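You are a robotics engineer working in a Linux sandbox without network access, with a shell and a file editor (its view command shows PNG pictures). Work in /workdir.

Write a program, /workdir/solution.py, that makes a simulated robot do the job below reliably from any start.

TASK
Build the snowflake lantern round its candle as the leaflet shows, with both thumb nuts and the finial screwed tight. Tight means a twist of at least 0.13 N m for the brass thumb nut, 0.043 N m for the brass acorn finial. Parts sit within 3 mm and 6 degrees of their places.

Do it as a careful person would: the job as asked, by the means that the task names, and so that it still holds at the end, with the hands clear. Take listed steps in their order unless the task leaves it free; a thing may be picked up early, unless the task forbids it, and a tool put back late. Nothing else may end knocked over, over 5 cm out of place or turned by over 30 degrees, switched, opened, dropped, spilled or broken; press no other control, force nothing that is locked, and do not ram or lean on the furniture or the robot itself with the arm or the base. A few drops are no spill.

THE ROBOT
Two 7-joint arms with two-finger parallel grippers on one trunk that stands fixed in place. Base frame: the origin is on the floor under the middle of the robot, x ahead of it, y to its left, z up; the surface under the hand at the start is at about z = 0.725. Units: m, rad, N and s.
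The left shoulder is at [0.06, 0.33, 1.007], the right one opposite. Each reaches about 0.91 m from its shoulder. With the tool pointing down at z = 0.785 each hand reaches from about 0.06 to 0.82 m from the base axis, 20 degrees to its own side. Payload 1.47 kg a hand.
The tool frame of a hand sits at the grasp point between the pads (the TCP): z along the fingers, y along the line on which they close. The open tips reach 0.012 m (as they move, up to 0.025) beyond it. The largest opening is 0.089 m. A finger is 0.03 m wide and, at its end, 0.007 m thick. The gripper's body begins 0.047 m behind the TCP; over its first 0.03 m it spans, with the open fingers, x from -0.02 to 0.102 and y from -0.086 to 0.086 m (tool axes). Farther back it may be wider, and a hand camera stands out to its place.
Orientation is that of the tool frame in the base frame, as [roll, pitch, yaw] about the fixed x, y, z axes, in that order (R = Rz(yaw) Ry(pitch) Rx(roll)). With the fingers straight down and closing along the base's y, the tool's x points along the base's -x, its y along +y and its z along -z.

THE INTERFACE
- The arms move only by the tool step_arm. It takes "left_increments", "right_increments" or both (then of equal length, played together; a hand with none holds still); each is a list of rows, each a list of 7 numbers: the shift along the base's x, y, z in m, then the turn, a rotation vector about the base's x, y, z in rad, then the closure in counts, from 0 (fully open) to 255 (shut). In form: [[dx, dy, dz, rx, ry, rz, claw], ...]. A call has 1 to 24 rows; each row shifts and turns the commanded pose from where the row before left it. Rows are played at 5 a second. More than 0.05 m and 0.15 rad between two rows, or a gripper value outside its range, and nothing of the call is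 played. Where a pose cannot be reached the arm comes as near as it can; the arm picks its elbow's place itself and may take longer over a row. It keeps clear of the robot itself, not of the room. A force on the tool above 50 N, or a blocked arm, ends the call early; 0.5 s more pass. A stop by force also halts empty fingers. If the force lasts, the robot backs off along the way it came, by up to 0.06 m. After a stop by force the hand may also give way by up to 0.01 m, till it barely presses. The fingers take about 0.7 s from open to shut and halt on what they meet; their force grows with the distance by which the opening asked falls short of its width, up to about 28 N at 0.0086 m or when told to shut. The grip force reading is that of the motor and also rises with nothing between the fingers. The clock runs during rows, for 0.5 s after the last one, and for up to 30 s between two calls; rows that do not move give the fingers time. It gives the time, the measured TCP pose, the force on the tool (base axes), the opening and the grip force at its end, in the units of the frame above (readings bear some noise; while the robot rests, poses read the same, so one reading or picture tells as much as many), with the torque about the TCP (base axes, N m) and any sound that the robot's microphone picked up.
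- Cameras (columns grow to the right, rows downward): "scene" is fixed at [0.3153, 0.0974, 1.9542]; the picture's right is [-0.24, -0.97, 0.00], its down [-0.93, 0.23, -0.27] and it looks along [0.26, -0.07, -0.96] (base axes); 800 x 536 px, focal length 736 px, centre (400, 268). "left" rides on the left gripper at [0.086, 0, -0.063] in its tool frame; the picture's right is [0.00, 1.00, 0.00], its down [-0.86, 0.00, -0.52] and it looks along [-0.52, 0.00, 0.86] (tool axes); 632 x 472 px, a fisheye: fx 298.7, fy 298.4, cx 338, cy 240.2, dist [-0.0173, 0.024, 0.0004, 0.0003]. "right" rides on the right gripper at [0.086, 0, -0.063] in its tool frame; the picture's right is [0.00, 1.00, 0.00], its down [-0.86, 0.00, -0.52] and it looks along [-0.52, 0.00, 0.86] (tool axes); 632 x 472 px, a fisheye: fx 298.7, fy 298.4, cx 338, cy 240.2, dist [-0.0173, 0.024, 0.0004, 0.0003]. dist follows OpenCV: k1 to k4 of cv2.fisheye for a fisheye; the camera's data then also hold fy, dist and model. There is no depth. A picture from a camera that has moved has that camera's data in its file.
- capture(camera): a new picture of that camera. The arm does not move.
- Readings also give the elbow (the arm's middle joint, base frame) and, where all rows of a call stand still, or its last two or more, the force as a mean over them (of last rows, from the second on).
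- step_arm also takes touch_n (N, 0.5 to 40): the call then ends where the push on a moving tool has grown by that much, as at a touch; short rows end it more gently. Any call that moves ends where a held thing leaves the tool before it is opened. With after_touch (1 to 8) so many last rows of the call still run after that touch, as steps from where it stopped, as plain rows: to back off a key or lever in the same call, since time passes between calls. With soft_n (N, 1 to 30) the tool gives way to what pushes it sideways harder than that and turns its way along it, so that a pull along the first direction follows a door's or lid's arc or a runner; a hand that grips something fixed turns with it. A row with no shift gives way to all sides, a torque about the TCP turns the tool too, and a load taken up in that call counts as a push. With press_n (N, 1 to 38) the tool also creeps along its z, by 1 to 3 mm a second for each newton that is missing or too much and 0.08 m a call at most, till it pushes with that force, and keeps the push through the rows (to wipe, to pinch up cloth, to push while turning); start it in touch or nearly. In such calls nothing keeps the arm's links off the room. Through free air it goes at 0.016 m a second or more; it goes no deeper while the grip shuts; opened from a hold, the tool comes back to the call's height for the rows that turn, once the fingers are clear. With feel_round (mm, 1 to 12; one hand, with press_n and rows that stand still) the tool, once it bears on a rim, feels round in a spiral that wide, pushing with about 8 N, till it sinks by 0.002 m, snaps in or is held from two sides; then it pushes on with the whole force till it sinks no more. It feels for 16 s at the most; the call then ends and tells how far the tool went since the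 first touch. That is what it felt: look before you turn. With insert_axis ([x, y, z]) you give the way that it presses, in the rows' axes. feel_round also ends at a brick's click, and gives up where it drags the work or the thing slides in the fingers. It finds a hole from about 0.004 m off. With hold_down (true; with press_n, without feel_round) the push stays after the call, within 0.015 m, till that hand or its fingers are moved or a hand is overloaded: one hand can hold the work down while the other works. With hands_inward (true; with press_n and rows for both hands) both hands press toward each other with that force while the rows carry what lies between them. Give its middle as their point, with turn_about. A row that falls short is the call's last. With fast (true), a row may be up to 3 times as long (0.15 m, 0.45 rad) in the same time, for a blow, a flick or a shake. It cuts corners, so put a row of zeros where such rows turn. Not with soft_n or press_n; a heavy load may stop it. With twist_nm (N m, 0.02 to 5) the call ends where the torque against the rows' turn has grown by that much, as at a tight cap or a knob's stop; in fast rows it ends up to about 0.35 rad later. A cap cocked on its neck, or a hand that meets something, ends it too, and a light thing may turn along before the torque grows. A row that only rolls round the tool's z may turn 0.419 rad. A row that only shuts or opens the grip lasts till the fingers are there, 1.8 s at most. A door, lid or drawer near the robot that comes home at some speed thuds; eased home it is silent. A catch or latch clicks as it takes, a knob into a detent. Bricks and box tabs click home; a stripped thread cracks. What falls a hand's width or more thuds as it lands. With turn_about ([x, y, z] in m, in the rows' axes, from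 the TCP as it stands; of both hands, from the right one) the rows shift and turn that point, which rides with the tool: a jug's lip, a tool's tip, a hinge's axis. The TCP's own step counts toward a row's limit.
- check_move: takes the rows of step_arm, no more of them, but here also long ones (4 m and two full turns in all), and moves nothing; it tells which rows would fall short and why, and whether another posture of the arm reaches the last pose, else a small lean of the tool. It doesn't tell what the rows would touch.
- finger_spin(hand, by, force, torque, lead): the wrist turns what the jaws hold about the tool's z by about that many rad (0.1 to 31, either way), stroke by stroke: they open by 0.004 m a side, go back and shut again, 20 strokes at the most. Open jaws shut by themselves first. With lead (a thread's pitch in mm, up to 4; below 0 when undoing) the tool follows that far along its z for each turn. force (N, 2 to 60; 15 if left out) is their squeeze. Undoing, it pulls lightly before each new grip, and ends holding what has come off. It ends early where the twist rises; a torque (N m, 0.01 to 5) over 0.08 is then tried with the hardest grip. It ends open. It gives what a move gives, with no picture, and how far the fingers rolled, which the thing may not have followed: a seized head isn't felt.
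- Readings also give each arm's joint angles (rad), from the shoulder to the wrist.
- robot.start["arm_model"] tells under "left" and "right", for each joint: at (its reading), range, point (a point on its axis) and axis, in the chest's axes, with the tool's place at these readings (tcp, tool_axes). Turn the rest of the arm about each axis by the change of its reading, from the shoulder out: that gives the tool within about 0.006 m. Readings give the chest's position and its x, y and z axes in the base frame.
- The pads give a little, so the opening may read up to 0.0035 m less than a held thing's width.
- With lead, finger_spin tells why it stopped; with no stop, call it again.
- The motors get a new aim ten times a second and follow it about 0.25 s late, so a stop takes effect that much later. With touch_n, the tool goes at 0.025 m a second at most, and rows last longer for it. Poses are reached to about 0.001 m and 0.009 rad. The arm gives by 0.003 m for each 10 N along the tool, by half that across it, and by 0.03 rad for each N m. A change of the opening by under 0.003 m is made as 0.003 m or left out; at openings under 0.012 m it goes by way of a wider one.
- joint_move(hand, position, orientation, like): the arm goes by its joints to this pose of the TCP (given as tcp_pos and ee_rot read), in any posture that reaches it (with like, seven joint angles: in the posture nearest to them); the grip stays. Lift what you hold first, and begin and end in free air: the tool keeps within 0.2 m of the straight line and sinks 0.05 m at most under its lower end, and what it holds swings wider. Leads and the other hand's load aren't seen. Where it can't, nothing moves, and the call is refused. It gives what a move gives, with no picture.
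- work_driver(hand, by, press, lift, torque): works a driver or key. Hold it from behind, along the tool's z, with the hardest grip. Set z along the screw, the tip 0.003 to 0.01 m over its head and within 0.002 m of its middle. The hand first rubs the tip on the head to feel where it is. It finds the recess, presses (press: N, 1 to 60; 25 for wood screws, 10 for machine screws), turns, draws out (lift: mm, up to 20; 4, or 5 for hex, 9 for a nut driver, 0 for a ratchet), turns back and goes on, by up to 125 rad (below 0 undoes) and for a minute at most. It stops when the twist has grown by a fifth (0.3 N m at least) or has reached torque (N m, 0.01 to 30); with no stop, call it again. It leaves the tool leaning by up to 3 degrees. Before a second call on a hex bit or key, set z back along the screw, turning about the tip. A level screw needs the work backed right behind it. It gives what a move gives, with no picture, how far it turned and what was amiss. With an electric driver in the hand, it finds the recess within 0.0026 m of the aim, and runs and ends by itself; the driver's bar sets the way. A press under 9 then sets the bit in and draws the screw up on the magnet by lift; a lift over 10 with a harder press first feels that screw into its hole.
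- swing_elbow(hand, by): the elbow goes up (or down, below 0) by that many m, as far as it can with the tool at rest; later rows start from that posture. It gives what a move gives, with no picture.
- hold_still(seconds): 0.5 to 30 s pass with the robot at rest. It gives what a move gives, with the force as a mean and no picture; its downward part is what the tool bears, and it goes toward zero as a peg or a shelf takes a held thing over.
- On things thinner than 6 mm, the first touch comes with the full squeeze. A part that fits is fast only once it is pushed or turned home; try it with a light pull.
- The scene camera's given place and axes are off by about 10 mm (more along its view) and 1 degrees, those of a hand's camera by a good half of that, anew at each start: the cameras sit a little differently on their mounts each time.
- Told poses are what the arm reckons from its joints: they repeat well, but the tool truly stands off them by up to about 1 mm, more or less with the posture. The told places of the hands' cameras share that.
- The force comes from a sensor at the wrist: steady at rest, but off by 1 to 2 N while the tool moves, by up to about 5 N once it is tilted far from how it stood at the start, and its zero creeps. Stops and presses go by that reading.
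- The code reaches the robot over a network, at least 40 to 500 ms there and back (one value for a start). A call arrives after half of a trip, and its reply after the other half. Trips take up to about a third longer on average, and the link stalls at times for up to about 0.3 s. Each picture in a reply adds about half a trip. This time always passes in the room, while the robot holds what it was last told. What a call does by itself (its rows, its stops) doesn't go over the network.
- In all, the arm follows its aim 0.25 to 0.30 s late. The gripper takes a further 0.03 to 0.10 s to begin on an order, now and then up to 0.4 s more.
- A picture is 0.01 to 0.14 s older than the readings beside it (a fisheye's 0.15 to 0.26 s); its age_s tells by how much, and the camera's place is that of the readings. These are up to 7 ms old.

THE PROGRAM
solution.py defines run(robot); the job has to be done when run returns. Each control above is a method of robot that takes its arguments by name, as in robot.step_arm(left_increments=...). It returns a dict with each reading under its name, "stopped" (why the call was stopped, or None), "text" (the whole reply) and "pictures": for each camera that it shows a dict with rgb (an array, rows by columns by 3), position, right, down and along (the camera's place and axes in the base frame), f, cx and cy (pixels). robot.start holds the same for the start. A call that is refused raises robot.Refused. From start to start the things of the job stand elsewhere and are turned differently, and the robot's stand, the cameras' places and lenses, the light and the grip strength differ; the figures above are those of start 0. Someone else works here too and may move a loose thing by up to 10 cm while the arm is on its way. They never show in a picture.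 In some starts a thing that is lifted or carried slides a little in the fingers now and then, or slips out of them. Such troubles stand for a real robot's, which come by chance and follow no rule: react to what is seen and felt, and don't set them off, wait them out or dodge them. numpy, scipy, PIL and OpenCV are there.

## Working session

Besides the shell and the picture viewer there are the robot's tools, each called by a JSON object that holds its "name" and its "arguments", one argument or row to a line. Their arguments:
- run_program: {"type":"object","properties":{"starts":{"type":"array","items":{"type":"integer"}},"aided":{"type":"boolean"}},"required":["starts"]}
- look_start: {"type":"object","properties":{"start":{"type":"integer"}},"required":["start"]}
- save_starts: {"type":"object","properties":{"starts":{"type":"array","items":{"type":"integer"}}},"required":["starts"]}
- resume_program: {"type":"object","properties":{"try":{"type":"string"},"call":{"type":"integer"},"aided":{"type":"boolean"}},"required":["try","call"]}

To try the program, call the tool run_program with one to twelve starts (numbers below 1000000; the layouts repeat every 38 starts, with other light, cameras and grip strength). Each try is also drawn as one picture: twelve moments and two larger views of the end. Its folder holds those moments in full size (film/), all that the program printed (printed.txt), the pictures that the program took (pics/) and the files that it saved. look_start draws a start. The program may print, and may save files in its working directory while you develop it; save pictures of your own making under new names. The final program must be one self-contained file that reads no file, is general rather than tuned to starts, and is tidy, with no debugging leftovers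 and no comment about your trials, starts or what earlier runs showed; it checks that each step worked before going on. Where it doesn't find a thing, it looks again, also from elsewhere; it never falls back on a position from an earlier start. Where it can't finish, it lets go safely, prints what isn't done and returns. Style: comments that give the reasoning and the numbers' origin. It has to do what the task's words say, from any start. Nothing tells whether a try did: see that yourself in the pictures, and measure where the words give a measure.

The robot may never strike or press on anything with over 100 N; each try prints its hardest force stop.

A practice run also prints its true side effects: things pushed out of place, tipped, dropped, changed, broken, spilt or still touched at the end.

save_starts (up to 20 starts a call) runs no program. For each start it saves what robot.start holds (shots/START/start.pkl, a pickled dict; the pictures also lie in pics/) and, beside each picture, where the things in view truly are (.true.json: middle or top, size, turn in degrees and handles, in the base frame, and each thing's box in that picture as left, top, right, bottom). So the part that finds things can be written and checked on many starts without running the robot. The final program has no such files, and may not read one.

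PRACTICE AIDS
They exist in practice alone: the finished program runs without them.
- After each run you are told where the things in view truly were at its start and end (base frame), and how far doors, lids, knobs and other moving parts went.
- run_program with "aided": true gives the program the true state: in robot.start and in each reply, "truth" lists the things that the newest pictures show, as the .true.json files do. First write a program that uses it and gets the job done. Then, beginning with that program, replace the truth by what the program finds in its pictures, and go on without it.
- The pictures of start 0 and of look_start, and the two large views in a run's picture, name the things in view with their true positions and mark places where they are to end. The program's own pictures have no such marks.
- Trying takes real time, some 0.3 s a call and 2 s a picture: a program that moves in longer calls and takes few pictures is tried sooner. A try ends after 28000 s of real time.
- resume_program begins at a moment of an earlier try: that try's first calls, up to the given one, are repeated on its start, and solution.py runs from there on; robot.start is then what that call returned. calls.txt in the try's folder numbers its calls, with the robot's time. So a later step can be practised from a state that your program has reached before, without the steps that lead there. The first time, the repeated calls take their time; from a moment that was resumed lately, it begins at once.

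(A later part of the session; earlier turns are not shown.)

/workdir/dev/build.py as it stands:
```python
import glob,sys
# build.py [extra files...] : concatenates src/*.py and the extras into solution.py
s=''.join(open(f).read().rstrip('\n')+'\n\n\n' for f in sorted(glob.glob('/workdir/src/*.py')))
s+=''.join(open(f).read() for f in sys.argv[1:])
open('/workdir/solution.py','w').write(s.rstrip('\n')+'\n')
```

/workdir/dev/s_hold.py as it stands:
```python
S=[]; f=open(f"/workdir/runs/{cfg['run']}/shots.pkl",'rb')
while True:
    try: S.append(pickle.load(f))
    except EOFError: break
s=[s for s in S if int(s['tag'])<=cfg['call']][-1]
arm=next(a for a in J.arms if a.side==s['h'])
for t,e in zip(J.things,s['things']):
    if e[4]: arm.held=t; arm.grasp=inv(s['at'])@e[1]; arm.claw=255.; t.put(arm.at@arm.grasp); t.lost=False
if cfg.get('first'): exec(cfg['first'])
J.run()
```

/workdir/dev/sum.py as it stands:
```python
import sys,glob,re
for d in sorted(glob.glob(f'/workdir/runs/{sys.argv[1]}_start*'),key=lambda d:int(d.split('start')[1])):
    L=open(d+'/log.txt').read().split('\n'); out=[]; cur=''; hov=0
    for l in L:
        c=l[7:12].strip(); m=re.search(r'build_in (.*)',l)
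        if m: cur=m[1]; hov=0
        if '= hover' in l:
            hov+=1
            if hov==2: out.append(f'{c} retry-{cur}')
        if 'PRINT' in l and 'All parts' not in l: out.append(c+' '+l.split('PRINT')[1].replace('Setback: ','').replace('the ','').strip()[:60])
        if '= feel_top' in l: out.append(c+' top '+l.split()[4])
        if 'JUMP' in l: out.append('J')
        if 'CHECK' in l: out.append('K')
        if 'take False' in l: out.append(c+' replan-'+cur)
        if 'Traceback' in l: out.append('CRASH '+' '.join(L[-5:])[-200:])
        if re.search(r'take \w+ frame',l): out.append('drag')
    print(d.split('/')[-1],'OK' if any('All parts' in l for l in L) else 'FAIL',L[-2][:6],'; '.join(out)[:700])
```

```bash
cd /workdir && cat src/70_watch.py src/60_plan.py
```

```text
# ---------------------------------------------------------------- seeing what is where

TABLE_TOP = (0.2, 1.05, -0.65, 0.65)   # the area that is searched
PARTS = (('frame', FRAME), ('leaflet', LEAFLET), ('rim', RIM), ('holder', HOLDER), ('roof', ROOF),
         ('candle', CANDLE), ('finial', FINIAL), ('nut', NUT), ('other nut', NUT))


class Watcher(Planner):
    def __init__(self, robot):
        super().__init__(robot)
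        self.things = [Thing(name, kind, lying(kind) if kind is FINIAL else np.eye(4)) for name, kind in PARTS]
        self.frame, self.holder = (next(t for t in self.things if t.kind is kind) for kind in (FRAME, HOLDER))
        self.things += [Thing('pane', PANE, pose((0, y, SLOT_FLOOR)), self.holder) for y in SLOTS]
        self.viewpoints = cycle([(0, 0, 0), (-.1, .12, .7), (.05, -.08, -.5)])

    def hiders(self, thing):
        """The things that may hide a thing. Its own panes don't: they are clear."""
        return [other for other in self.others(thing) if not (other.base is thing and other.kind in (PANE, RIM))]

    def loose(self):
        """What stands or lies on the table by itself."""
        return [thing for thing in self.things
                if not thing.base and thing.kind is not PANE and all(thing is not arm.held for arm in self.arms)]

    def visit(self, arm, stations):
        """Pictures from those of the (pose, opening) stations that the arm can get to."""
        self.use(arm)
        views = []
        for T, opening in stations:
            with suppress(Setback):
                arm.open(opening)
                self.travel(arm, self.raised(arm, T, T[2, 3]))
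                views.append(arm.look())
        return views

    def overview(self):
        """Three pictures by each empty hand from over the leaflet's height. They overlap, so that whatever one hides
        another shows; from time to time the viewpoints differ."""
        views, (x, y, turn) = [], next(self.viewpoints)
        for arm in sorted(self.arms, key=lambda arm: abs(arm.at[1, 3])):   # the one that is in the way begins
            side = np.sign(arm.kin.shoulder[1])
            own = [] if arm.held else self.visit(arm, [
                (tool((px + x, side * (py + y), 1.08), side * (yaw + turn)), opening)
                for px, py, yaw, opening in ((.5, .42, -1.57, .089), (.54, .1, -1.57, .06), (.54, .02, 1.57, .089))])
            if own and arm.mount is MOUNT:
                arm.balance = white_balance(own)
                calibrate(arm, own)
            views += own
        return views

    def enter(self, thing, views, area):
        """Find a thing in some pictures and note its pose. True if it was found."""
        others = self.hiders(thing)
        T = find(thing, views, others, area)
        if T is None:
            return False
        thing.put(nearest_turn(thing.kind, T, thing.T))
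        thing.lost, masks = False, [view.clear(others, thing) for view in views]
        if thing.kind is RIM or thing.kind is FRAME and not self.built(PANE):
            thing.put(turn_to_marks(thing.kind, views, masks, thing.T))
        return True

    def inspect(self, thing):
        """Find a thing anew in pictures from close by and from three sides. True if it was found."""
        arm = min(self.arms, key=lambda arm: np.linalg.norm(arm.kin.shoulder - thing.middle))
        p = thing.middle + 0.06 * unit(arm.kin.shoulder - thing.middle) + 0.17 * UP
        views = self.visit(arm, [(self.facing(arm, p, turn), 0.089) for turn in (1.2, 3.1, 5.1)])
        return bool(views) and self.enter(thing, views, around(thing.middle)) and self.track(views, thing)

    def survey(self):
        """Find all loose things afresh, the big ones first so that they are not taken for small ones."""
        views, wanted = [], self.loose()
        for _ in range(3):
            views += self.overview()
            for thing in wanted:   # so that none of the brass parts hides another from a place that it has left
                thing.lost |= thing.kind.colour == 'brass'
            wanted = [thing for thing in wanted
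                      if not self.enter(thing, views, TABLE_TOP if thing.lost else around(thing.middle))
                      and (thing.lost or thing.kind is not LEAFLET)]   # a fallen part may hide the leaflet's print
            for thing in wanted:
                thing.lost = True
            if not wanted:
                return

    def learn_cameras(self):
        """Each hand looks at the frame from four sides, with its fingers at four openings."""
        for arm in sorted(self.arms, key=lambda arm: abs(arm.at[1, 3])):
            over = self.frame.T[:3, 3] * [1, 1, 0] + 0.99 * UP
            poses = [self.facing(arm, over, turn) for turn in (.6, 2.2, 3.9, 5.5)]
            views = self.visit(arm, [(shifted(T, -0.03 * T[:3, 0]), opening)
                                     for T, opening in zip(poses, (.02, .089, .05, .089))])
            seen = [(view, self.frame.middle) for view in views if self.track([view], self.frame)]
            views = [view for view, middle in seen if np.linalg.norm(middle - self.frame.middle) < 8 * MM]
            if views:
                calibrate(arm, views, self.frame, self.hiders(self.frame))

    def track(self, views, thing):
        """Bring the pose of a loose thing up to date from some pictures. True if they show it."""
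        kind, masks = thing.kind, [view.clear(self.hiders(thing), thing) for view in views]
        if thing is self.frame:   # behind the frosted panes its red is washed out
            for (view, clear), pane in product(zip(views, masks), self.built(PANE)):
                clear &= view.silhouette(PANE.shape, pane.T) == 0
        if thing.askew:
            score, T = judged(kind, views, masks, *fit_freely(kind, views, masks, thing.T, spread=(4 * MM, .04)))
        elif kind.turns:
            score, T = judged(kind, views, masks, *fit_on_table(kind, views, masks, thing.T, (14, 8, 4, 2, 2)))
        else:
            score, T = identify(kind, views, masks, spot_of(kind, thing.T), None if thing.fell else thing.lies)
        if score < (.6 if thing is self.frame else .5):
            return self.enter(thing, views, around(thing.middle))
        thing.put(turn_to_marks(kind, views, masks, T) if kind is RIM else nearest_turn(kind, T, thing.T))
        return True

    def notice(self, view, *but):
        """Look for the things that are in plain view no longer where they were, so as not to run into them."""
        for thing in self.loose():
            if thing not in but and thing.kind is not LEAFLET and not thing.lost:
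                clear = view.clear(self.hiders(thing), thing)
                shape = view.silhouette(thing.kind.shape, thing.T) > 0
                if (np.count_nonzero(clear & shape) > max(60, .7 * np.count_nonzero(shape))
                        and lookup(clear, view.project(thing.middle))
                        and likeness(thing.kind, [view], [clear], thing.T) < .15):
                    self.enter(thing, [view], around(thing.middle))

    def see(self, arm, thing, view=None):
        """Look at a thing on the table. Gives how far it is from where it was thought to be."""
        view, before, lay = view or arm.look(), apply(thing.T, thing.kind.skin), thing.lies
        if not self.track([view], thing):
            thing.lost = True
            raise Setback(f'the {thing.name} is not where it was')
        self.notice(view, thing)
        return np.linalg.norm(apply(thing.T, thing.kind.skin) - before, axis=1).max() + (thing.lies != lay)

    def see_in_hand(self, arm, view):
        """The pads keep a thing centred and square, but it may swing between them and slide down."""
        thing = arm.held
        if thing.kind is PANE:   # edge on, it is all but invisible
            return
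        masks, fits = [view.clear(self.hiders(thing), thing)], []
        for slide in (0, 6 * MM, 12 * MM):
            T = shifted(thing.T, -slide * UP)
            about = arm.at @ pose(apply(inv(arm.at) @ T, thing.kind.held_at * UP) * [1, 0, 1])
            T, share = fit(thing.kind.shape, thing.kind.colour, [view], masks, T,
                           [2 * MM, .5 * MM, 6 * MM, .01, .03, .01], (16, 10, 5, 3, 2), about)
            fits.append((share - 2 * slide, T))
        share, T = max(fits, key=lambda found: found[0])
        if not thing.kind.turns and np.linalg.norm(rotvec(inv(thing.T) @ T)) < .055:
            # One picture gives a round thing's swing to 3 degrees and its distance to 2 mm, which is worse than
            # the grip does. Only a plain slide is taken from it, by how far the thing has moved across the view.
            ray = unit(thing.middle - view.camera[:3, 3])
            across = UP - ray[2] * ray
            rise = (apply(T, thing.kind.height / 2 * UP) - thing.middle) @ across / max(across @ across, .25)
            T = shifted(thing.T, rise * UP * (abs(rise) > 1.5 * MM))
        if share > .4:
            arm.hold(thing, T)

    def see_lantern(self, arm):
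        """Look at the held part and the lantern. Gives how far that is from where it was thought to be."""
        view = arm.look()
        self.see_in_hand(arm, view)
        moved = self.see(arm, self.frame, view)
        for roof in self.built(ROOF):   # it has 1.2 mm of play each way, and takes its stud along
            T, share = fit(ROOF.shape, 'green', [view], [view.clear(self.hiders(roof), roof)], roof.T,
                           [2 * MM, 2 * MM, 0, 0, 0, .03], (8, 4, 2, 2))
            if share < .4:   # in its seat nine tenths of its outline are found
                roof.put(roof.T)
                roof.lost = roof.fell = True
                raise Setback('the roof is not in its seat')
            roof.put(T, self.frame)
        return moved
# ---------------------------------------------------------------- keeping clear

class Room:
    """The things on the table, and how to get about between them."""

    def __init__(self, robot):
        self.arms = Arm(robot, 'left'), Arm(robot, 'right')
        self.things = []

    def partner(self, arm):
        return self.arms[arm is self.arms[0]]

    def others(self, *but):
        return [thing for thing in self.things if thing not in but and not (thing.base or thing).lost]

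    def obstacles(self, *but):
        """A thing that a picture has failed to show may well be there still, unless it fell."""
        return [thing for thing in self.things if thing not in but and not (thing.lost and thing.fell)]

    def gap(self, points, but=(), most=0.06):
        """From each point to the nearest thing."""
        gap = np.full(len(points), most)
        for thing in self.obstacles(*but):
            size = np.hypot(thing.kind.radius, thing.kind.height / 2)
            near = np.linalg.norm(points - thing.middle, axis=1) < size + most
            if near.any():
                gap[near] = np.minimum(gap[near], thing.distance(points[near]))
        return gap

    def clearance(self, arm, poses, joints, opening, but=(), load=np.zeros((0, 3))):
        """At each pose, how far the hand, its load (points in the tool's frame) and the arm are from any thing.
        It is 0 where the hand is too near the table."""
        hand = hand_skin(round(opening, 3))
        points = np.array([apply(T, np.r_[hand, load]) for T in poses])
        gap = self.gap(points.reshape(-1, 3), but).reshape(len(poses), -1).min(1)
        gap[(points[:, :len(hand), 2] < TABLE + np.where(hand[:, 2] > 0, 0, 10) * MM).any(1)] = 0
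        return np.minimum(gap, self.elbow_room(arm, joints))

    def elbow_room(self, arm, joints):
        """In each posture, how far the forearm and the wrist are from the table, any thing, or the column of the
        other arm (some 0.15 m thick)."""
        limbs = np.concatenate([arm.kin.limbs(q) for q in joints])
        column = np.linalg.norm((limbs - self.partner(arm).kin.shoulder)[:, :2], axis=1) - 0.075
        gap = np.min([self.gap(limbs, most=2 * LIMB), limbs[:, 2] - TABLE, column], axis=0)
        return gap.reshape(len(joints), -1).min(1) - LIMB

    def mind_arm(self, arm, T):
        """Before a short way down to T: the arm may stand otherwise than planned, and come too near something."""
        def cramped(room):
            q = arm.kin.solve(T, arm.joints)
            return q is not None and self.elbow_room(arm, [q])[0] < room

        if cramped(0.02):
            arm.raise_elbow(0.01)
        if cramped(0):
            raise Setback(f'the {arm.side} forearm has no room')

    def room_for(self, arm, poses, joints):
        """The clearance of the hand as it is now."""
        return self.clearance(arm, poses, joints, arm.opening, [arm.held], arm.load)

    def effort(self, arm, T, rise, opening, but, reserve=0., room=4 * MM):
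        """How awkward it is to work at T and to come and go by the way rise: little room, a stretched arm, a
        joint near its end or a forearm turned over. Infinite where it can't be done."""
        poses, joints = [shifted(T, t * rise) for t in (1, 0, .5)], []
        if any(np.linalg.norm((P - poses[0])[:3, 3]) < 0.05 and np.linalg.norm(rotvec(inv(P) @ T)) < .3
               for P in arm.barred):
            return np.inf
        for P in poses:
            joints.append(arm.kin.posture(P))
            q = joints[-1]
            if q is None or arm.kin.slack(q) < .2 or arm.kin.stretch(q) > STRETCH - reserve or abs(q[4]) > 2.2:
                return np.inf
        gap = self.clearance(arm, poses, joints, opening, but).min()
        if gap < room:
            return np.inf
        return (max(0, 1 - gap / 0.025) + max(0, max(map(arm.kin.stretch, joints)) - 0.62) / 0.04
                + max(0, 1 - min(map(arm.kin.slack, joints))) / 3 + max(0, abs(joints[1][4]) - 1.2))

    def raised(self, arm, T, height):
        """T at a height, drawn toward the shoulder as far as the arm's length asks."""
        T = shifted(T, max(0, height - T[2, 3]) * UP)
        inward = unit((arm.kin.shoulder - T[:3, 3]) * [1, 1, 0])
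        for _ in range(30):
            q = arm.kin.posture(T)
            if q is not None and arm.kin.stretch(q) <= STRETCH:
                break
            T = shifted(T, 0.01 * inward)
        return T

    def routes(self, arm, goal):
        """Paths to a pose, with their joints: straight where it is near, else over the top of everything."""
        hangs = (arm.at[2, 3] - apply(arm.at, arm.load)[:, 2]).max(initial=0.03)
        tops = [apply(t.T, t.kind.skin)[:, 2].max() for t in self.obstacles(arm.held) if t.kind is not LEAFLET]
        safe = max([TABLE + STUD_TOP] + tops) + 0.035 + hangs
        near = np.linalg.norm((goal[:3, 3] - arm.at[:3, 3])[:2]) < 0.12 or min(goal[2, 3], arm.at[2, 3]) > safe
        turn = np.sign(wrap(yaw_and_lean(goal)[0] - yaw_and_lean(arm.at)[0])) or 1
        # High up the arm seldom has the length or the room for a leaned hand, so it leans on the way down.
        plumb = [tool(T[:3, 3], yaw_and_lean(T)[0]) for T in (arm.at, goal)]
        a, b = (self.raised(arm, T, safe) for T in plumb)
        stops = [[]] * int(near) + [[a, b], [self.raised(arm, T, safe + 0.06) for T in plumb]]
        # Where the leaflet is in the way of a turning hand, the turn is made nearer to the robot.
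        inward = 0.12 * unit((arm.kin.shoulder - (arm.at[:3, 3] + goal[:3, 3]) / 2) * [1, 1, 0])
        stops.append([a, shifted(a, inward), shifted(b, inward), b])
        # A stretched arm can't rise straight up; behind the lantern it may have to swerve as it does.
        for aside in np.outer((.35, -.35, .7, -.7), np.cross(UP, inward)):
            stops.append([self.raised(arm, shifted(T, aside), safe) for T in plumb])
        if max(tilt_of(arm.at), tilt_of(goal)) > .1:   # between tall things it has to keep its lean
            up, down = (self.raised(arm, T, safe) for T in (arm.at, goal))
            leave, come = (T @ pose(-0.06 * UP) for T in (arm.at, goal))
            stops += [[leave, a, b, come], [up, down], [up, a, b, down], [up, b], [a, down]]
        for via in stops:
            via = [arm.at, *via, goal]
            for laps in (0, -turn, turn):   # the last joint may have to go the long way round
                legs = zip(via, via[1:], laps * (np.arange(len(via)) == len(via) // 2 - 1))
                path = [T for start, end, extra in legs if extra or abs(start - end).max() > 1e-4
                        for T in between(start, end, extra)] or [goal]
                joints = arm.kin.follow(arm.unwound(), path)
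                if joints is not None and arm.kin.slack(joints[-1]) > .1:
                    yield path, joints
                    break

    def jump(self, arm, joints):
        """Go by the joints, if there is room for the hand to swing out as it does then. True if it went."""
        trail = np.linspace(arm.joints, joints, 20)
        poses = [arm.kin.forward(q)[0] for q in trail]
        gaps = self.room_for(arm, poses, trail)
        if (gaps >= np.minimum(0.035, gaps[0] + 3 * MM * np.arange(20))).all() and gaps[0] > 0.01:
            with suppress(arm.robot.Refused):
                arm.jump(poses[-1] if np.linalg.norm(poses[-1] - arm.at) > .02 else arm.at, joints)
                return True
        return False

    def travel(self, arm, goal, again=True):
        """Go to a pose in free air."""
        if arm.unwound() is not arm.joints:   # only a move by joints unwinds the shoulder
            self.jump(arm, arm.unwound())
        arm.raise_elbow()
        routes = []
        for path, joints in self.routes(arm, goal):
            # Only near its ends need a path come close to anything.
            ends = np.min([[np.linalg.norm(T[:3, 3] - E[:3, 3]) for T in path] for E in (arm.at, goal)], 0)
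            share = (self.room_for(arm, path, joints) / np.minimum(0.03, 0.004 + ends / 4)).min()
            plain = abs(joints[-1][4]) < 2.3 and abs(joints[-1][2]) < 1.2
            if share >= 1 and plain and arm.reaches(path):
                return arm.play(path)
            routes.append((min(share, 1), plain, path))
        for share, plain, path in sorted(routes, key=lambda route: -route[0]):
            if share > (.3 if again else .1) and not (share == 1 and plain) and arm.reaches(path):
                if not (arm.play(path) if share > .3 else arm.play(path, touch_n=6)):   # a narrow way is felt along
                    raise Setback(f'the {arm.side} hand touched something on its way')
                return True
        if not again:
            arm.barred.append(goal)
            raise Setback(f'no free way for the {arm.side} arm')
        # The arm may have got into a posture that no straight way leads out of.
        for T in (arm.at, goal):
            q = arm.kin.posture(self.raised(arm, tool(T[:3, 3], yaw_and_lean(T)[0]), TABLE + 0.3))
            if q is not None and arm.kin.slack(q) > .1 and self.jump(arm, q):
                break
        return self.travel(arm, goal, again=False)

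    def back_away(self, arm):
        """Draw the hand straight back, or its load straight up, till it is clear of everything."""
        for _ in range(9):
            if arm.at[2, 3] > TABLE + 0.08 and self.room_for(arm, [arm.at], [arm.joints])[0] > 0.012:
                return
            with suppress(Setback):   # at the arm's full length there may be no further way back
                arm.shift(0.02 * (UP if arm.held else -arm.at[:3, 2]), 10 * MM)

    def facing(self, arm, p, turn):
        """Fingers down at p, the camera looking outward and then turned right by so much. The last joint has its
        ends just where that turn is nil."""
        out = np.asarray(p) - arm.kin.shoulder
        return tool(p, np.arctan2(out[1], out[0]) - turn)

    def park(self, arm):
        """To the arm's own side, out of the other one's way."""
        home = self.facing(arm, (0.36, 0.55 * np.sign(arm.kin.shoulder[1]), 1.06), np.pi / 2)
        if np.linalg.norm(arm.at[:3, 3] - home[:3, 3]) > 0.01:
            self.travel(arm, home)

    def use(self, arm):
        """One arm works at a time."""
        self.park(self.partner(arm))
```

```bash
cd /workdir && echo "dict(run='047_start164',call=246,until='rim',script='s_hold.py',first='J.true_up(arm)')" > dev/res.txt && python dev/build.py dev/trace.py dev/resume.py && wc -l solution.py
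```

```text
2243 solution.py
```

{"name": "resume_program", "arguments": {
  "try": "047_start164",
  "call": 246,
  "aided": true
}}

```text
start 164: the program ran to its end; ended at 819 s after 211 calls; force stops 0; side effects: none; picture: runs/056_start164/film.png
truly, at the start (base frame, m): red lantern frame middle [0.566, -0.135, 0.81], turned 70.0 degrees; cream church candle middle [0.614, 0.023, 0.772], turned 4.0 degrees; snowflake pane middle [0.568, 0.131, 0.793], turned -90.0 degrees; snowflake pane middle [0.616, 0.131, 0.793], turned -90.0 degrees; snowflake pane middle [0.659, 0.131, 0.793], turned -90.0 degrees; snowflake pane middle [0.707, 0.13, 0.793], turned -90.0 degrees; red top rim middle [0.51, -0.413, 0.731], turned -163.0 degrees; green lantern roof middle [0.597, 0.28, 0.761], turned 173.0 degrees; brass thumb nut middle [0.632, -0.333, 0.732], turned 98.0 degrees; brass thumb nut middle [0.845, -0.348, 0.732], turned -126.0 degrees; brass acorn finial middle [0.4, 0.136, 0.737], turned -12.0 degrees
truly, at the end (base frame, m): red lantern frame middle [0.566, -0.135, 0.81], turned 69.0 degrees; cream church candle middle [0.566, -0.135, 0.785], turned -109.0 degrees; snowflake pane middle [0.546, -0.188, 0.807], turned 159.0 degrees; snowflake pane middle [0.618, -0.156, 0.807], turned 70.0 degrees; snowflake pane middle [0.586, -0.083, 0.807], turned 159.0 degrees; snowflake pane middle [0.513, -0.115, 0.807], turned 69.0 degrees; red top rim middle [0.51, -0.413, 0.731], turned -163.0 degrees; green lantern roof middle [0.597, 0.28, 0.761], turned 173.0 degrees; brass thumb nut middle [0.632, -0.333, 0.732], turned 98.0 degrees; brass thumb nut middle [0.845, -0.348, 0.732], turned -126.0 degrees; brass acorn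 finial middle [0.4, 0.136, 0.737], turned -12.0 degrees; snowflake lantern leaflet middle [0.882, -0.099, 0.858], turned -90.0 degrees; pane holder middle [0.637, 0.131, 0.739], turned -90.0 degrees
```

```bash
cd /workdir && cp -r src dev/src_057 && python dev/build.py dev/trace.py && wc -l solution.py
```

```text
2206 solution.py
```

{"name": "run_program", "arguments": {
  "starts": [193,194,195,196,197,198,199,200,201,202,203,204],
  "aided": true
}}

```text
start 193: the program ran to its end; ended at 1196 s after 449 calls; force stops 0; side effects: none; picture: runs/057_start193/film.png
truly, at the start (base frame, m): red lantern frame middle [0.523, 0.13, 0.81], turned -102.0 degrees; cream church candle middle [0.58, -0.011, 0.772], turned -1.0 degrees; snowflake pane middle [0.593, 0.332, 0.793], turned -90.0 degrees; snowflake pane middle [0.641, 0.332, 0.793], turned -90.0 degrees; snowflake pane middle [0.685, 0.332, 0.793], turned -90.0 degrees; snowflake pane middle [0.733, 0.332, 0.793], turned -90.0 degrees; red top rim middle [0.747, -0.23, 0.731], turned 45.0 degrees; green lantern roof middle [0.424, 0.494, 0.761], turned 77.0 degrees; brass thumb nut middle [0.476, -0.015, 0.732], turned 119.0 degrees; brass thumb nut middle [0.381, -0.1, 0.732], turned -92.0 degrees; brass acorn finial middle [0.706, 0.15, 0.737], turned -180.0 degrees
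truly, at the end (base frame, m): red lantern frame middle [0.523, 0.13, 0.81], turned -102.0 degrees; snowflake pane middle [0.468, 0.142, 0.807], turned 78.0 degrees; red top rim middle [0.523, 0.129, 0.877], turned 78.0 degrees; green lantern roof middle [0.523, 0.129, 0.911], turned 78.0 degrees; brass thumb nut middle [0.566, 0.063, 0.89], turned 97.0 degrees; brass thumb nut middle [0.48, 0.197, 0.89], turned 155.0 degrees; brass acorn finial middle [0.523, 0.129, 0.955], turned -105.0 degrees

start 194: the program ran to its end; ended at 1648 s after 659 calls; force stops 0; side effects: none; picture: runs/057_start194/film.png
truly, at the start (base frame, m): red lantern frame middle [0.625, 0.112, 0.81], turned -100.0 degrees; cream church candle middle [0.685, -0.02, 0.772], turned -178.0 degrees; snowflake pane middle [0.618, 0.333, 0.793], turned -105.0 degrees; snowflake pane middle [0.664, 0.321, 0.793], turned -105.0 degrees; snowflake pane middle [0.707, 0.31, 0.793], turned -105.0 degrees; snowflake pane middle [0.753, 0.297, 0.793], turned -105.0 degrees; red top rim middle [0.59, -0.25, 0.731], turned 12.0 degrees; green lantern roof middle [0.614, 0.486, 0.761], turned 86.0 degrees; brass thumb nut middle [0.478, -0.087, 0.732], turned -62.0 degrees; brass thumb nut middle [0.738, -0.184, 0.732], turned -65.0 degrees; brass acorn finial middle [0.488, 0.161, 0.737], turned -58.0 degrees
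truly, at the end (base frame, m): red lantern frame middle [0.625, 0.113, 0.81], turned -100.0 degrees; snowflake pane middle [0.57, 0.122, 0.807], turned -100.0 degrees; snowflake pane middle [0.636, 0.168, 0.807], turned -10.0 degrees; red top rim middle [0.626, 0.112, 0.877], turned -100.0 degrees; green lantern roof middle [0.626, 0.112, 0.911], turned 170.0 degrees; brass thumb nut middle [0.58, 0.177, 0.89], turned -137.0 degrees; brass thumb nut middle [0.67, 0.048, 0.89], turned 19.0 degrees; brass acorn finial middle [0.626, 0.112, 0.955], turned -83.0 degrees

start 195: the program ran to its end; ended at 1201 s after 497 calls; force stops 0; side effects: none; picture: runs/057_start195/film.png
truly, at the start (base frame, m): red lantern frame middle [0.4, -0.135, 0.81], turned 15.0 degrees; cream church candle middle [0.588, -0.139, 0.772], turned 9.0 degrees; snowflake pane middle [0.582, 0.098, 0.793], turned -83.0 degrees; snowflake pane middle [0.629, 0.104, 0.793], turned -83.0 degrees; snowflake pane middle [0.673, 0.109, 0.793], turned -83.0 degrees; snowflake pane middle [0.72, 0.115, 0.793], turned -83.0 degrees; red top rim middle [0.639, -0.37, 0.731], turned 11.0 degrees; green lantern roof middle [0.806, 0.345, 0.761], turned 90.0 degrees; brass thumb nut middle [0.648, -0.007, 0.732], turned 149.0 degrees; brass thumb nut middle [0.563, -0.075, 0.732], turned -125.0 degrees; brass acorn finial middle [0.701, 0.312, 0.737], turned -62.0 degrees; pane holder middle [0.651, 0.106, 0.739], turned -83.0 degrees
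truly, at the end (base frame, m): red lantern frame middle [0.401, -0.134, 0.81], turned 15.0 degrees; cream church candle middle [0.401, -0.134, 0.785], turned -56.0 degrees; snowflake pane middle [0.387, -0.08, 0.807], turned -165.0 degrees; snowflake pane middle [0.346, -0.148, 0.807], turned -75.0 degrees; snowflake pane middle [0.455, -0.119, 0.807], turned 105.0 degrees; snowflake pane middle [0.416, -0.188, 0.807], turned -165.0 degrees; red top rim middle [0.4, -0.134, 0.877], turned 15.0 degrees; green lantern roof middle [0.4, -0.134, 0.911], turned -164.0 degrees; brass thumb nut middle [0.361, -0.202, 0.89], turned 51.0 degrees; brass thumb nut middle [0.44, -0.065, 0.89], turned 136.0 degrees; brass acorn finial middle [0.4, -0.134, 0.955], turned 57.0 degrees

start 196: the program ran to its end; ended at 1234 s after 503 calls; force stops 0; side effects: none; picture: runs/057_start196/film.png
truly, at the start (base frame, m): red lantern frame middle [0.519, -0.013, 0.81], turned 56.0 degrees; cream church candle middle [0.671, -0.053, 0.772], turned 57.0 degrees; snowflake pane middle [0.566, 0.24, 0.793], turned -97.0 degrees; snowflake pane middle [0.614, 0.234, 0.793], turned -97.0 degrees; snowflake pane middle [0.657, 0.229, 0.793], turned -97.0 degrees; snowflake pane middle [0.705, 0.224, 0.793], turned -97.0 degrees; red top rim middle [0.742, -0.338, 0.731], turned 154.0 degrees; green lantern roof middle [0.797, 0.416, 0.761], turned -105.0 degrees; brass thumb nut middle [0.459, -0.186, 0.732], turned 160.0 degrees; brass thumb nut middle [0.705, -0.134, 0.732], turned 112.0 degrees; brass acorn finial middle [0.581, 0.354, 0.737], turned -172.0 degrees
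truly, at the end (base frame, m): red lantern frame middle [0.519, -0.013, 0.81], turned 56.0 degrees; cream church candle middle [0.518, -0.013, 0.785], turned -91.0 degrees; snowflake pane middle [0.472, 0.018, 0.807], turned -124.0 degrees; snowflake pane middle [0.55, 0.033, 0.807], turned 146.0 degrees; red top rim middle [0.519, -0.014, 0.877], turned 56.0 degrees; green lantern roof middle [0.519, -0.014, 0.911], turned -34.0 degrees; brass thumb nut middle [0.534, -0.091, 0.89], turned 160.0 degrees; brass thumb nut middle [0.503, 0.064, 0.89], turned -51.0 degrees; brass acorn finial middle [0.519, -0.014, 0.955], turned 70.0 degrees

start 197: the program ran to its end; ended at 1239 s after 469 calls; force stops 0; side effects: none; picture: runs/057_start197/film.png
truly, at the start (base frame, m): red lantern frame middle [0.619, 0.042, 0.81], turned 79.0 degrees; cream church candle middle [0.525, -0.104, 0.772], turned -3.0 degrees; snowflake pane middle [0.512, 0.218, 0.793], turned -89.0 degrees; snowflake pane middle [0.56, 0.219, 0.793], turned -89.0 degrees; snowflake pane middle [0.604, 0.22, 0.793], turned -89.0 degrees; snowflake pane middle [0.652, 0.221, 0.793], turned -89.0 degrees; red top rim middle [0.616, -0.298, 0.731], turned 16.0 degrees; green lantern roof middle [0.555, 0.404, 0.761], turned 93.0 degrees; brass thumb nut middle [0.485, 0.092, 0.732], turned 22.0 degrees; brass thumb nut middle [0.618, -0.079, 0.732], turned -74.0 degrees; brass acorn finial middle [0.74, 0.402, 0.737], turned 154.0 degrees; pane holder middle [0.582, 0.219, 0.739], turned -89.0 degrees
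truly, at the end (base frame, m): red lantern frame middle [0.618, 0.042, 0.81], turned 79.0 degrees; cream church candle middle [0.619, 0.042, 0.785], turned 118.0 degrees; snowflake pane middle [0.563, 0.053, 0.807], turned 79.0 degrees; red top rim middle [0.619, 0.042, 0.877], turned -102.0 degrees; green lantern roof middle [0.619, 0.042, 0.911], turned -101.0 degrees; brass thumb nut middle [0.662, -0.023, 0.89], turned -40.0 degrees; brass thumb nut middle [0.574, 0.108, 0.89], turned -123.0 degrees; brass acorn finial middle [0.619, 0.042, 0.955], turned 91.0 degrees

start 198: the program ran to its end; ended at 1263 s after 500 calls; force stops 0; side effects: none; picture: runs/057_start198/film.png
truly, at the start (base frame, m): red lantern frame middle [0.611, 0.05, 0.81], turned -167.0 degrees; cream church candle middle [0.459, -0.251, 0.772], turned 168.0 degrees; snowflake pane middle [0.588, 0.275, 0.793], turned -95.0 degrees; snowflake pane middle [0.635, 0.271, 0.793], turned -95.0 degrees; snowflake pane middle [0.679, 0.267, 0.793], turned -95.0 degrees; snowflake pane middle [0.727, 0.263, 0.793], turned -95.0 degrees; red top rim middle [0.655, -0.356, 0.731], turned -46.0 degrees; green lantern roof middle [0.548, 0.444, 0.761], turned -55.0 degrees; brass thumb nut middle [0.438, -0.122, 0.732], turned -157.0 degrees; brass thumb nut middle [0.688, -0.209, 0.732], turned -33.0 degrees; brass acorn finial middle [0.817, 0.338, 0.737], turned -99.0 degrees; pane holder middle [0.657, 0.269, 0.739], turned -95.0 degrees
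truly, at the end (base frame, m): red lantern frame middle [0.626, 0.086, 0.81], turned -171.0 degrees; red top rim middle [0.625, 0.087, 0.877], turned -171.0 degrees; green lantern roof middle [0.625, 0.087, 0.911], turned 100.0 degrees; brass thumb nut middle [0.578, 0.023, 0.89], turned 127.0 degrees; brass acorn finial middle [0.625, 0.087, 0.955], turned -17.0 degrees

start 199: the program ran to its end; ended at 2345 s after 1329 calls; force stops 0; side effects: lantern nut1 on the floor; picture: runs/057_start199/film.png
truly, at the start (base frame, m): red lantern frame middle [0.597, -0.019, 0.81], turned -108.0 degrees; cream church candle middle [0.759, -0.008, 0.772], turned 36.0 degrees; snowflake pane middle [0.557, 0.176, 0.793], turned -97.0 degrees; snowflake pane middle [0.605, 0.17, 0.793], turned -97.0 degrees; snowflake pane middle [0.648, 0.165, 0.793], turned -97.0 degrees; snowflake pane middle [0.696, 0.159, 0.793], turned -97.0 degrees; red top rim middle [0.726, -0.305, 0.731], turned 103.0 degrees; green lantern roof middle [0.711, 0.455, 0.761], turned 164.0 degrees; brass thumb nut middle [0.69, -0.147, 0.732], turned -49.0 degrees; brass thumb nut middle [0.771, 0.134, 0.732], turned 178.0 degrees; brass acorn finial middle [0.616, 0.304, 0.737], turned 138.0 degrees; pane holder middle [0.627, 0.167, 0.739], turned -97.0 degrees
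truly, at the end (base frame, m): red lantern frame middle [0.596, -0.017, 0.81], turned -109.0 degrees; cream church candle middle [0.596, -0.017, 0.785], turned -151.0 degrees; snowflake pane middle [0.649, -0.035, 0.807], turned -108.0 degrees; snowflake pane middle [0.578, -0.071, 0.807], turned 161.0 degrees; snowflake pane middle [0.615, 0.036, 0.807], turned -18.0 degrees; snowflake pane middle [0.543, 0.001, 0.807], turned -109.0 degrees; red top rim middle [0.596, -0.018, 0.877], turned 71.0 degrees; green lantern roof middle [0.711, 0.455, 0.761], turned 164.0 degrees; brass thumb nut middle [0.561, 0.054, 0.89], turned -61.0 degrees; brass acorn finial middle [0.616, 0.304, 0.737], turned 138.0 degrees

start 200: the program ran to its end; ended at 1244 s after 531 calls; force stops 0; side effects: none; picture: runs/057_start200/film.png
truly, at the start (base frame, m): red lantern frame middle [0.525, -0.114, 0.81], turned -93.0 degrees; cream church candle middle [0.661, -0.191, 0.772], turned -179.0 degrees; snowflake pane middle [0.522, 0.132, 0.793], turned -90.0 degrees; snowflake pane middle [0.57, 0.132, 0.793], turned -90.0 degrees; snowflake pane middle [0.614, 0.132, 0.793], turned -90.0 degrees; snowflake pane middle [0.662, 0.132, 0.793], turned -90.0 degrees; red top rim middle [0.597, -0.395, 0.731], turned 47.0 degrees; green lantern roof middle [0.779, 0.286, 0.761], turned -29.0 degrees; brass thumb nut middle [0.444, 0.079, 0.732], turned 39.0 degrees; brass thumb nut middle [0.57, -0.264, 0.732], turned -142.0 degrees; brass acorn finial middle [0.747, 0.18, 0.737], turned -27.0 degrees
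truly, at the end (base frame, m): red lantern frame middle [0.525, -0.114, 0.81], turned -93.0 degrees; cream church candle middle [0.524, -0.114, 0.785], turned -135.0 degrees; snowflake pane middle [0.521, -0.17, 0.807], turned 177.0 degrees; snowflake pane middle [0.58, -0.118, 0.807], turned 87.0 degrees; snowflake pane middle [0.528, -0.058, 0.807], turned 177.0 degrees; snowflake pane middle [0.469, -0.111, 0.807], turned 87.0 degrees; red top rim middle [0.524, -0.114, 0.877], turned 87.0 degrees; green lantern roof middle [0.523, -0.114, 0.911], turned 87.0 degrees; brass thumb nut middle [0.472, -0.055, 0.89], turned -60.0 degrees; brass thumb nut middle [0.577, -0.173, 0.89], turned -175.0 degrees; brass acorn finial middle [0.523, -0.114, 0.955], turned -143.0 degrees

start 201: the program ran to its end; ended at 1250 s after 476 calls; force stops 0; side effects: none; picture: runs/057_start201/film.png
truly, at the start (base frame, m): red lantern frame middle [0.475, -0.024, 0.81], turned -111.0 degrees; cream church candle middle [0.667, 0.092, 0.772], turned -34.0 degrees; snowflake pane middle [0.542, 0.232, 0.793], turned -87.0 degrees; snowflake pane middle [0.589, 0.234, 0.793], turned -87.0 degrees; snowflake pane middle [0.633, 0.237, 0.793], turned -87.0 degrees; snowflake pane middle [0.681, 0.239, 0.793], turned -87.0 degrees; red top rim middle [0.734, -0.295, 0.731], turned 108.0 degrees; green lantern roof middle [0.704, 0.452, 0.761], turned 38.0 degrees; brass thumb nut middle [0.624, -0.162, 0.732], turned -79.0 degrees; brass thumb nut middle [0.735, -0.063, 0.732], turned -55.0 degrees; brass acorn finial middle [0.558, 0.367, 0.737], turned -135.0 degrees
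truly, at the end (base frame, m): red lantern frame middle [0.475, -0.023, 0.81], turned -111.0 degrees; cream church candle middle [0.474, -0.024, 0.785], turned 146.0 degrees; snowflake pane middle [0.423, -0.004, 0.807], turned -111.0 degrees; snowflake pane middle [0.495, 0.028, 0.807], turned 159.0 degrees; snowflake pane middle [0.455, -0.076, 0.807], turned 159.0 degrees; snowflake pane middle [0.527, -0.044, 0.807], turned -111.0 degrees; red top rim middle [0.474, -0.023, 0.877], turned 69.0 degrees; green lantern roof middle [0.474, -0.023, 0.911], turned 69.0 degrees; brass thumb nut middle [0.442, 0.049, 0.89], turned -50.0 degrees; brass thumb nut middle [0.507, -0.096, 0.89], turned 65.0 degrees; brass acorn finial middle [0.474, -0.023, 0.955], turned -141.0 degrees

start 202: the program ran to its end; ended at 1280 s after 466 calls; force stops 0; side effects: none; picture: runs/057_start202/film.png
truly, at the start (base frame, m): red lantern frame middle [0.566, -0.135, 0.81], turned 70.0 degrees; cream church candle middle [0.614, 0.023, 0.772], turned 4.0 degrees; snowflake pane middle [0.568, 0.131, 0.793], turned -90.0 degrees; snowflake pane middle [0.616, 0.131, 0.793], turned -90.0 degrees; snowflake pane middle [0.659, 0.131, 0.793], turned -90.0 degrees; snowflake pane middle [0.707, 0.13, 0.793], turned -90.0 degrees; red top rim middle [0.51, -0.413, 0.731], turned -163.0 degrees; green lantern roof middle [0.597, 0.28, 0.761], turned 173.0 degrees; brass thumb nut middle [0.632, -0.333, 0.732], turned 98.0 degrees; brass thumb nut middle [0.845, -0.348, 0.732], turned -126.0 degrees; brass acorn finial middle [0.4, 0.136, 0.737], turned -12.0 degrees
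truly, at the end (base frame, m): red lantern frame middle [0.565, -0.135, 0.81], turned 70.0 degrees; cream church candle middle [0.565, -0.136, 0.785], turned -109.0 degrees; snowflake pane middle [0.546, -0.188, 0.807], turned 160.0 degrees; snowflake pane middle [0.617, -0.155, 0.807], turned 70.0 degrees; snowflake pane middle [0.585, -0.082, 0.807], turned -20.0 degrees; snowflake pane middle [0.513, -0.116, 0.807], turned -111.0 degrees; red top rim middle [0.565, -0.135, 0.877], turned -110.0 degrees; green lantern roof middle [0.565, -0.136, 0.911], turned 159.0 degrees; brass thumb nut middle [0.598, -0.207, 0.89], turned 159.0 degrees; brass thumb nut middle [0.532, -0.063, 0.89], turned 60.0 degrees; brass acorn finial middle [0.565, -0.136, 0.955], turned 39.0 degrees

start 203: the program ran to its end; ended at 409 s after 230 calls; force stops 0; side effects: none; picture: runs/057_start203/film.png
truly, at the start (base frame, m): red lantern frame middle [0.6, 0.052, 0.81], turned -83.0 degrees; cream church candle middle [0.7, -0.148, 0.772], turned -176.0 degrees; snowflake pane middle [0.573, 0.259, 0.793], turned -105.0 degrees; snowflake pane middle [0.62, 0.247, 0.793], turned -105.0 degrees; snowflake pane middle [0.662, 0.235, 0.793], turned -105.0 degrees; snowflake pane middle [0.708, 0.223, 0.793], turned -105.0 degrees; red top rim middle [0.693, -0.33, 0.731], turned 33.0 degrees; green lantern roof middle [0.837, 0.348, 0.761], turned 90.0 degrees; brass thumb nut middle [0.704, -0.076, 0.732], turned -151.0 degrees; brass thumb nut middle [0.744, -0.034, 0.732], turned -5.0 degrees; brass acorn finial middle [0.715, 0.387, 0.737], turned 42.0 degrees; pane holder middle [0.641, 0.241, 0.739], turned -105.0 degrees
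truly, at the end (base frame, m): red lantern frame middle [0.552, 0.038, 0.81], turned -84.0 degrees; cream church candle middle [0.552, 0.038, 0.785], turned 175.0 degrees; snowflake pane middle [0.573, 0.259, 0.793], turned -105.0 degrees; snowflake pane middle [0.62, 0.247, 0.793], turned -105.0 degrees; snowflake pane middle [0.768, 0.022, 0.734], turned -86.0 degrees; snowflake pane middle [0.559, -0.018, 0.807], turned 6.0 degrees; red top rim middle [0.693, -0.33, 0.731], turned 33.0 degrees; green lantern roof middle [0.837, 0.348, 0.761], turned 90.0 degrees; brass thumb nut middle [0.704, -0.076, 0.732], turned -151.0 degrees; brass thumb nut middle [0.744, -0.034, 0.732], turned -5.0 degrees; brass acorn finial middle [0.715, 0.387, 0.737], turned 42.0 degrees

start 204: the program ran to its end; ended at 1251 s after 507 calls; force stops 0; side effects: none; picture: runs/057_start204/film.png
truly, at the start (base frame, m): red lantern frame middle [0.496, 0.005, 0.81], turned -169.0 degrees; cream church candle middle [0.736, 0.039, 0.772], turned -29.0 degrees; snowflake pane middle [0.572, 0.227, 0.793], turned -91.0 degrees; snowflake pane middle [0.62, 0.226, 0.793], turned -91.0 degrees; snowflake pane middle [0.663, 0.225, 0.793], turned -91.0 degrees; snowflake pane middle [0.711, 0.223, 0.793], turned -91.0 degrees; red top rim middle [0.563, -0.313, 0.731], turned -155.0 degrees; green lantern roof middle [0.434, 0.374, 0.761], turned 146.0 degrees; brass thumb nut middle [0.657, -0.183, 0.732], turned 55.0 degrees; brass thumb nut middle [0.636, 0.112, 0.732], turned 3.0 degrees; brass acorn finial middle [0.571, 0.341, 0.737], turned 130.0 degrees; pane holder middle [0.642, 0.225, 0.739], turned -91.0 degrees
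truly, at the end (base frame, m): red lantern frame middle [0.496, 0.006, 0.81], turned -169.0 degrees; cream church candle middle [0.496, 0.006, 0.785], turned -80.0 degrees; snowflake pane middle [0.485, 0.061, 0.807], turned -169.0 degrees; snowflake pane middle [0.441, -0.005, 0.807], turned 101.0 degrees; snowflake pane middle [0.552, 0.016, 0.807], turned -79.0 degrees; snowflake pane middle [0.505, -0.049, 0.807], turned 10.0 degrees; red top rim middle [0.496, 0.006, 0.877], turned -169.0 degrees; green lantern roof middle [0.496, 0.006, 0.911], turned -78.0 degrees; brass thumb nut middle [0.541, 0.071, 0.89], turned -103.0 degrees; brass thumb nut middle [0.451, -0.06, 0.89], turned -121.0 degrees; brass acorn finial middle [0.496, 0.006, 0.955], turned -168.0 degrees
```

```bash
cd /workdir && python dev/sum.py 057 | cut -c1-240 | head -70
```

```text
057_start193 OK 1195.6 c179 retry-pane
057_start194 OK 1647.4 c80 candle slipped out of fingers; c185 retry-pane; c201 top -0.0003; c230 retry-pane; c408 other nut slipped out of fingers; c479 other nut slipped out of fingers
057_start195 OK 1200.8 J; c80 replan-candle; c169 retry-pane; c218 retry-pane
057_start196 OK 1233.8 c178 retry-pane; c198 top -0.0008; c374 roof slipped out of fingers
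057_start197 OK 1238.8 
057_start198 OK 1263.2 c162 top -0.0007; c223 top -0.0006; c336 retry-other nut; c362 left arm did not get to end of its path: it fell short
057_start199 FAIL 2344.7 c250 fingers did not close on rim as they should; c298 rim slipped out of fingers; c443 other nut slipped out of fingers; c522 other nut has not been found; c603 other nut has not been found; c681 other nut has not 
057_start200 OK 1244.2 c129 top -0.0002; c161 retry-pane; c255 rim slipped out of fingers
057_start201 OK 1250.3 c122 retry-pane; c179 retry-pane; c246 nut is not where it was
057_start202 OK 1279.6 J; c120 retry-pane
057_start203 FAIL  408.9 drag; c143 top -0.0006; c180 retry-pane; c216 pane slipped out of fingers; c226 top -0.0033; c226 Not done: a pane has fallen over, and is too wide to be pick; c230 Not built in: pane, pane, pane, rim, nut, other nu
057_start204 OK 1250.9 c157 retry-pane
```

```bash
cd /workdir && grep -n "PRINT" runs/057_start199/log.txt | head -20 | cut -c1-200; echo; tail -32 runs/057_start203/log.txt | cut -c1-220
```

```text
155: 421.2 c250  PRINT Setback: the fingers did not close on the rim as they should
183: 503.8 c298  PRINT Setback: the rim slipped out of the fingers
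274: 859.0 c443  PRINT Setback: the other nut slipped out of the fingers
313: 985.2 c522  PRINT Setback: the other nut has not been found
352:1121.7 c603  PRINT Setback: the other nut has not been found
392:1251.1 c681  PRINT Setback: the other nut has not been found
433:1385.4 c763  PRINT Setback: the other nut has not been found
475:1519.4 c844  PRINT Setback: the other nut has not been found
516:1657.0 c926  PRINT Setback: the other nut has not been found
555:1796.5 c1005 PRINT Setback: the other nut has not been found
595:1931.2 c1087 PRINT Setback: the other nut has not been found
635:2064.7 c1166 PRINT Setback: the other nut has not been found
675:2202.4 c1248 PRINT Setback: the other nut has not been found
713:2332.9 c1326 PRINT Setback: the other nut has not been found
723:2344.7 c1329  PRINT Not built in: other nut, roof, finial

 366.5 c199    = lower True (0.0340)<0.6096 0.0427 1.0165 y-83.8 t0.2>[ 0.2 -0.2 -0.8] foot 0.8954 
 367.6 c201    look 28 left <0.6087 0.0425 1.0210 y-83.8 t0.2>
 367.6 c201    = see_in_hand None grasp [-0.3, -0.0, 121.1] tilt 0.1  ttilt 1 err [-0.2, 0.3, 25.9] yaw 0.2 
 374.3 c207    = hover True <0.6089 0.0469 1.0210 y-83.8 t0.2> 
 376.5 c208     STOP in row 8 (left hand): the force on the tool changed by as much [0.6092, 0.0458, 1.0172] [0.3, -0.2, 0.7] [0.01, 0.05, -0.02] {}
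 376.5 c208    = lower True (0.0340)<0.6092 0.0458 1.0172 y-83.8 t0.1>[ 0.3 -0.2  0.7] foot 0.8961 
 377.6 c210    look 29 left <0.6091 0.0460 1.0210 y-83.8 t0.2>
 377.6 c210    = see_in_hand None grasp [-0.3, -0.0, 121.1] tilt 0.1  ttilt 1 err [1.1, -1.2, 25.9] yaw 0.2 
 380.0 c212    = hover True <0.6098 0.0414 1.0209 y-83.8 t0.2> 
 382.1 c213     STOP in row 7 (left hand): the force on the tool changed by as much [0.6103, 0.0416, 1.0172] [0.2, 0.2, -0.4] [-0.01, 0.05, -0.01] {}
 382.1 c213    = lower True (0.0341)<0.6103 0.0416 1.0172 y-83.8 t0.2>[ 0.2  0.2 -0.4] foot 0.8961 
 383.2 c215    look 30 left <0.6104 0.0415 1.0215 y-83.8 t0.2>
 383.2 c215    = see_in_hand None grasp [-0.3, -0.0, 121.1] tilt 0.1  ttilt 1 err [1.4, -0.7, 26.4] yaw 0.2 
 384.6 c216     STOP in row 3 (left hand): the held thing left the tool; the comman [0.6082, 0.0471, 1.0216] [0.3, -0.1, 0.3] [0.03, 0.05, -0.02] {}
 384.6 c216  PRINT Setback: the pane slipped out of the fingers
 384.6 c216  draw_back
 387.7 c219  feel_top left pane <0.6092 0.0442 0.7450 y96.4 t0.0>
 387.7 c219   let_go left [-0.     -0.     -0.0019]
 398.8 c225   = lower False (0.0236)<0.6091 0.0445 0.8906 y-83.7 t0.2>[0.4 0.  0.4] 
 400.1 c226  = feel_top -0.0033  
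 400.1 c226  PRINT Not done: a pane has fallen over, and is too wide to be picked up flat
 400.1 c226  wind_up
 400.1 c226   draw_back
 401.4 c227   draw_back
 401.4 c227   draw_back
 401.4 c227   draw_back
 401.4 c227   draw_back
 401.4 c227   draw_back
 401.4 c227   park left
 408.9 c230   park right
 408.9 c230   PRINT Not built in: pane, pane, pane, rim, nut, other nut, roof, finial
 408.9 c230  END
```

```bash
cd /workdir && awk '/c15[0-9] /,/c199 /' runs/057_start203/log.txt | cut -c1-200 | head -50
```

```text
 279.1 c150     look 23 left <0.6662 0.2373 0.8900 y-105.2 t0.1>
 279.1 c150    = see 0.0014 holder <0.6422 0.2423 0.7250 y74.8 t0.0> ttilt 0 err [1.2, 1.3, 0.0] yaw -0.2 
 291.4 c159   = take True op 0.0019 
 291.4 c159   bring left
 291.4 c159    park right
 294.7 c162    look 24 left <0.6084 0.0446 1.0301 y-83.7 t0.6>
 294.7 c162    = see_in_hand None grasp [-0.3, -0.0, 121.1] tilt 0.4  ttilt 0 err [0.6, -0.1, 25.0] yaw 0.3 
 294.7 c162    = see 0.0008 frame <0.5536 0.0380 0.7250 y96.4 t0.0> ttilt 0 err [1.6, -0.0, -12.0] yaw 0.4 
 294.7 c162   = bring <-0.0000 -0.0560 0.0200 y180.0 t0.0>  
 294.7 c162   set_in left <0.6092 0.0442 0.7450 y-83.6 t0.0> 0.1500 0.0010
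 301.8 c168    = hover True <0.6087 0.0444 1.0208 y-83.6 t0.1> 
 310.3 c170    = lower False (0.0340)<0.6094 0.0440 0.9860 y-83.6 t0.1>[ 0.2  0.1 -0.5] foot 0.8649 
 317.1 c172     STOP in row 3 (left hand): the force on the tool changed by as much [0.6095, 0.0447, 0.8916] [0.4, 0.3, 0.8] [0.01, 0.08, -0.02] {}
 317.1 c172    = lower True (0.1159,0.0040,8)<0.6095 0.0447 0.8916 y-83.6 t0.4>[0.4 0.3 0.8] foot 0.7705 
 323.8 c175    look 25 left <0.6092 0.0444 1.0215 y-83.7 t0.5>
 323.8 c175    = see_in_hand None grasp [-0.3, -0.0, 121.1] tilt 0.2  ttilt 0 err [1.3, 0.9, 25.4] yaw 0.3 
 329.5 c180    = hover True <0.6097 0.0422 1.0205 y-83.7 t0.2> 
 331.6 c181     STOP in row 7 (left hand): the force on the tool changed by as much [0.6101, 0.043, 1.016] [0.4, 0.4, -0.7] [0.07, 0.09, -0.02] {}
 331.6 c181    = lower True (0.0340)<0.6101 0.0430 1.0160 y-83.7 t0.3>[ 0.4  0.4 -0.7] foot 0.8949 
 332.9 c183    look 26 left <0.6094 0.0424 1.0222 y-83.7 t0.2>
 332.9 c183    = see_in_hand None grasp [-0.3, -0.0, 121.1] tilt 0.3  ttilt 0 err [1.2, 0.2, 25.1] yaw 0.3 
 339.6 c189    = hover True <0.6084 0.0456 1.0212 y-83.2 t0.2> 
 348.2 c191    = lower False (0.0340)<0.6091 0.0448 0.9865 y-83.2 t0.2>[ 0.3  0.1 -0.7] foot 0.8654 
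 355.0 c193     STOP in row 3 (left hand): the force on the tool changed by as much [0.6094, 0.0454, 0.8918] [-0.2, 0.3, 0.4] [0.0, 0.04, -0.03] {}
 355.0 c193    = lower True (0.1164,0.0040,8)<0.6094 0.0454 0.8918 y-83.3 t0.2>[-0.2  0.3  0.4] foot 0.7707 
 361.7 c196    look 27 left <0.6085 0.0453 1.0214 y-83.3 t0.2>
 361.7 c196    = see_in_hand None grasp [-0.3, -0.0, 121.1] tilt 0.1  ttilt 0 err [0.6, 0.0, 25.3] yaw -0.3 
 364.1 c198    = hover True <0.6097 0.0422 1.0212 y-83.8 t0.1> 
 366.5 c199     STOP in row 8 (left hand): the force on the tool changed by as much [0.6096, 0.0427, 1.0165] [0.2, -0.2, -0.8] [0.04, 0.05, -0.01] {}
```

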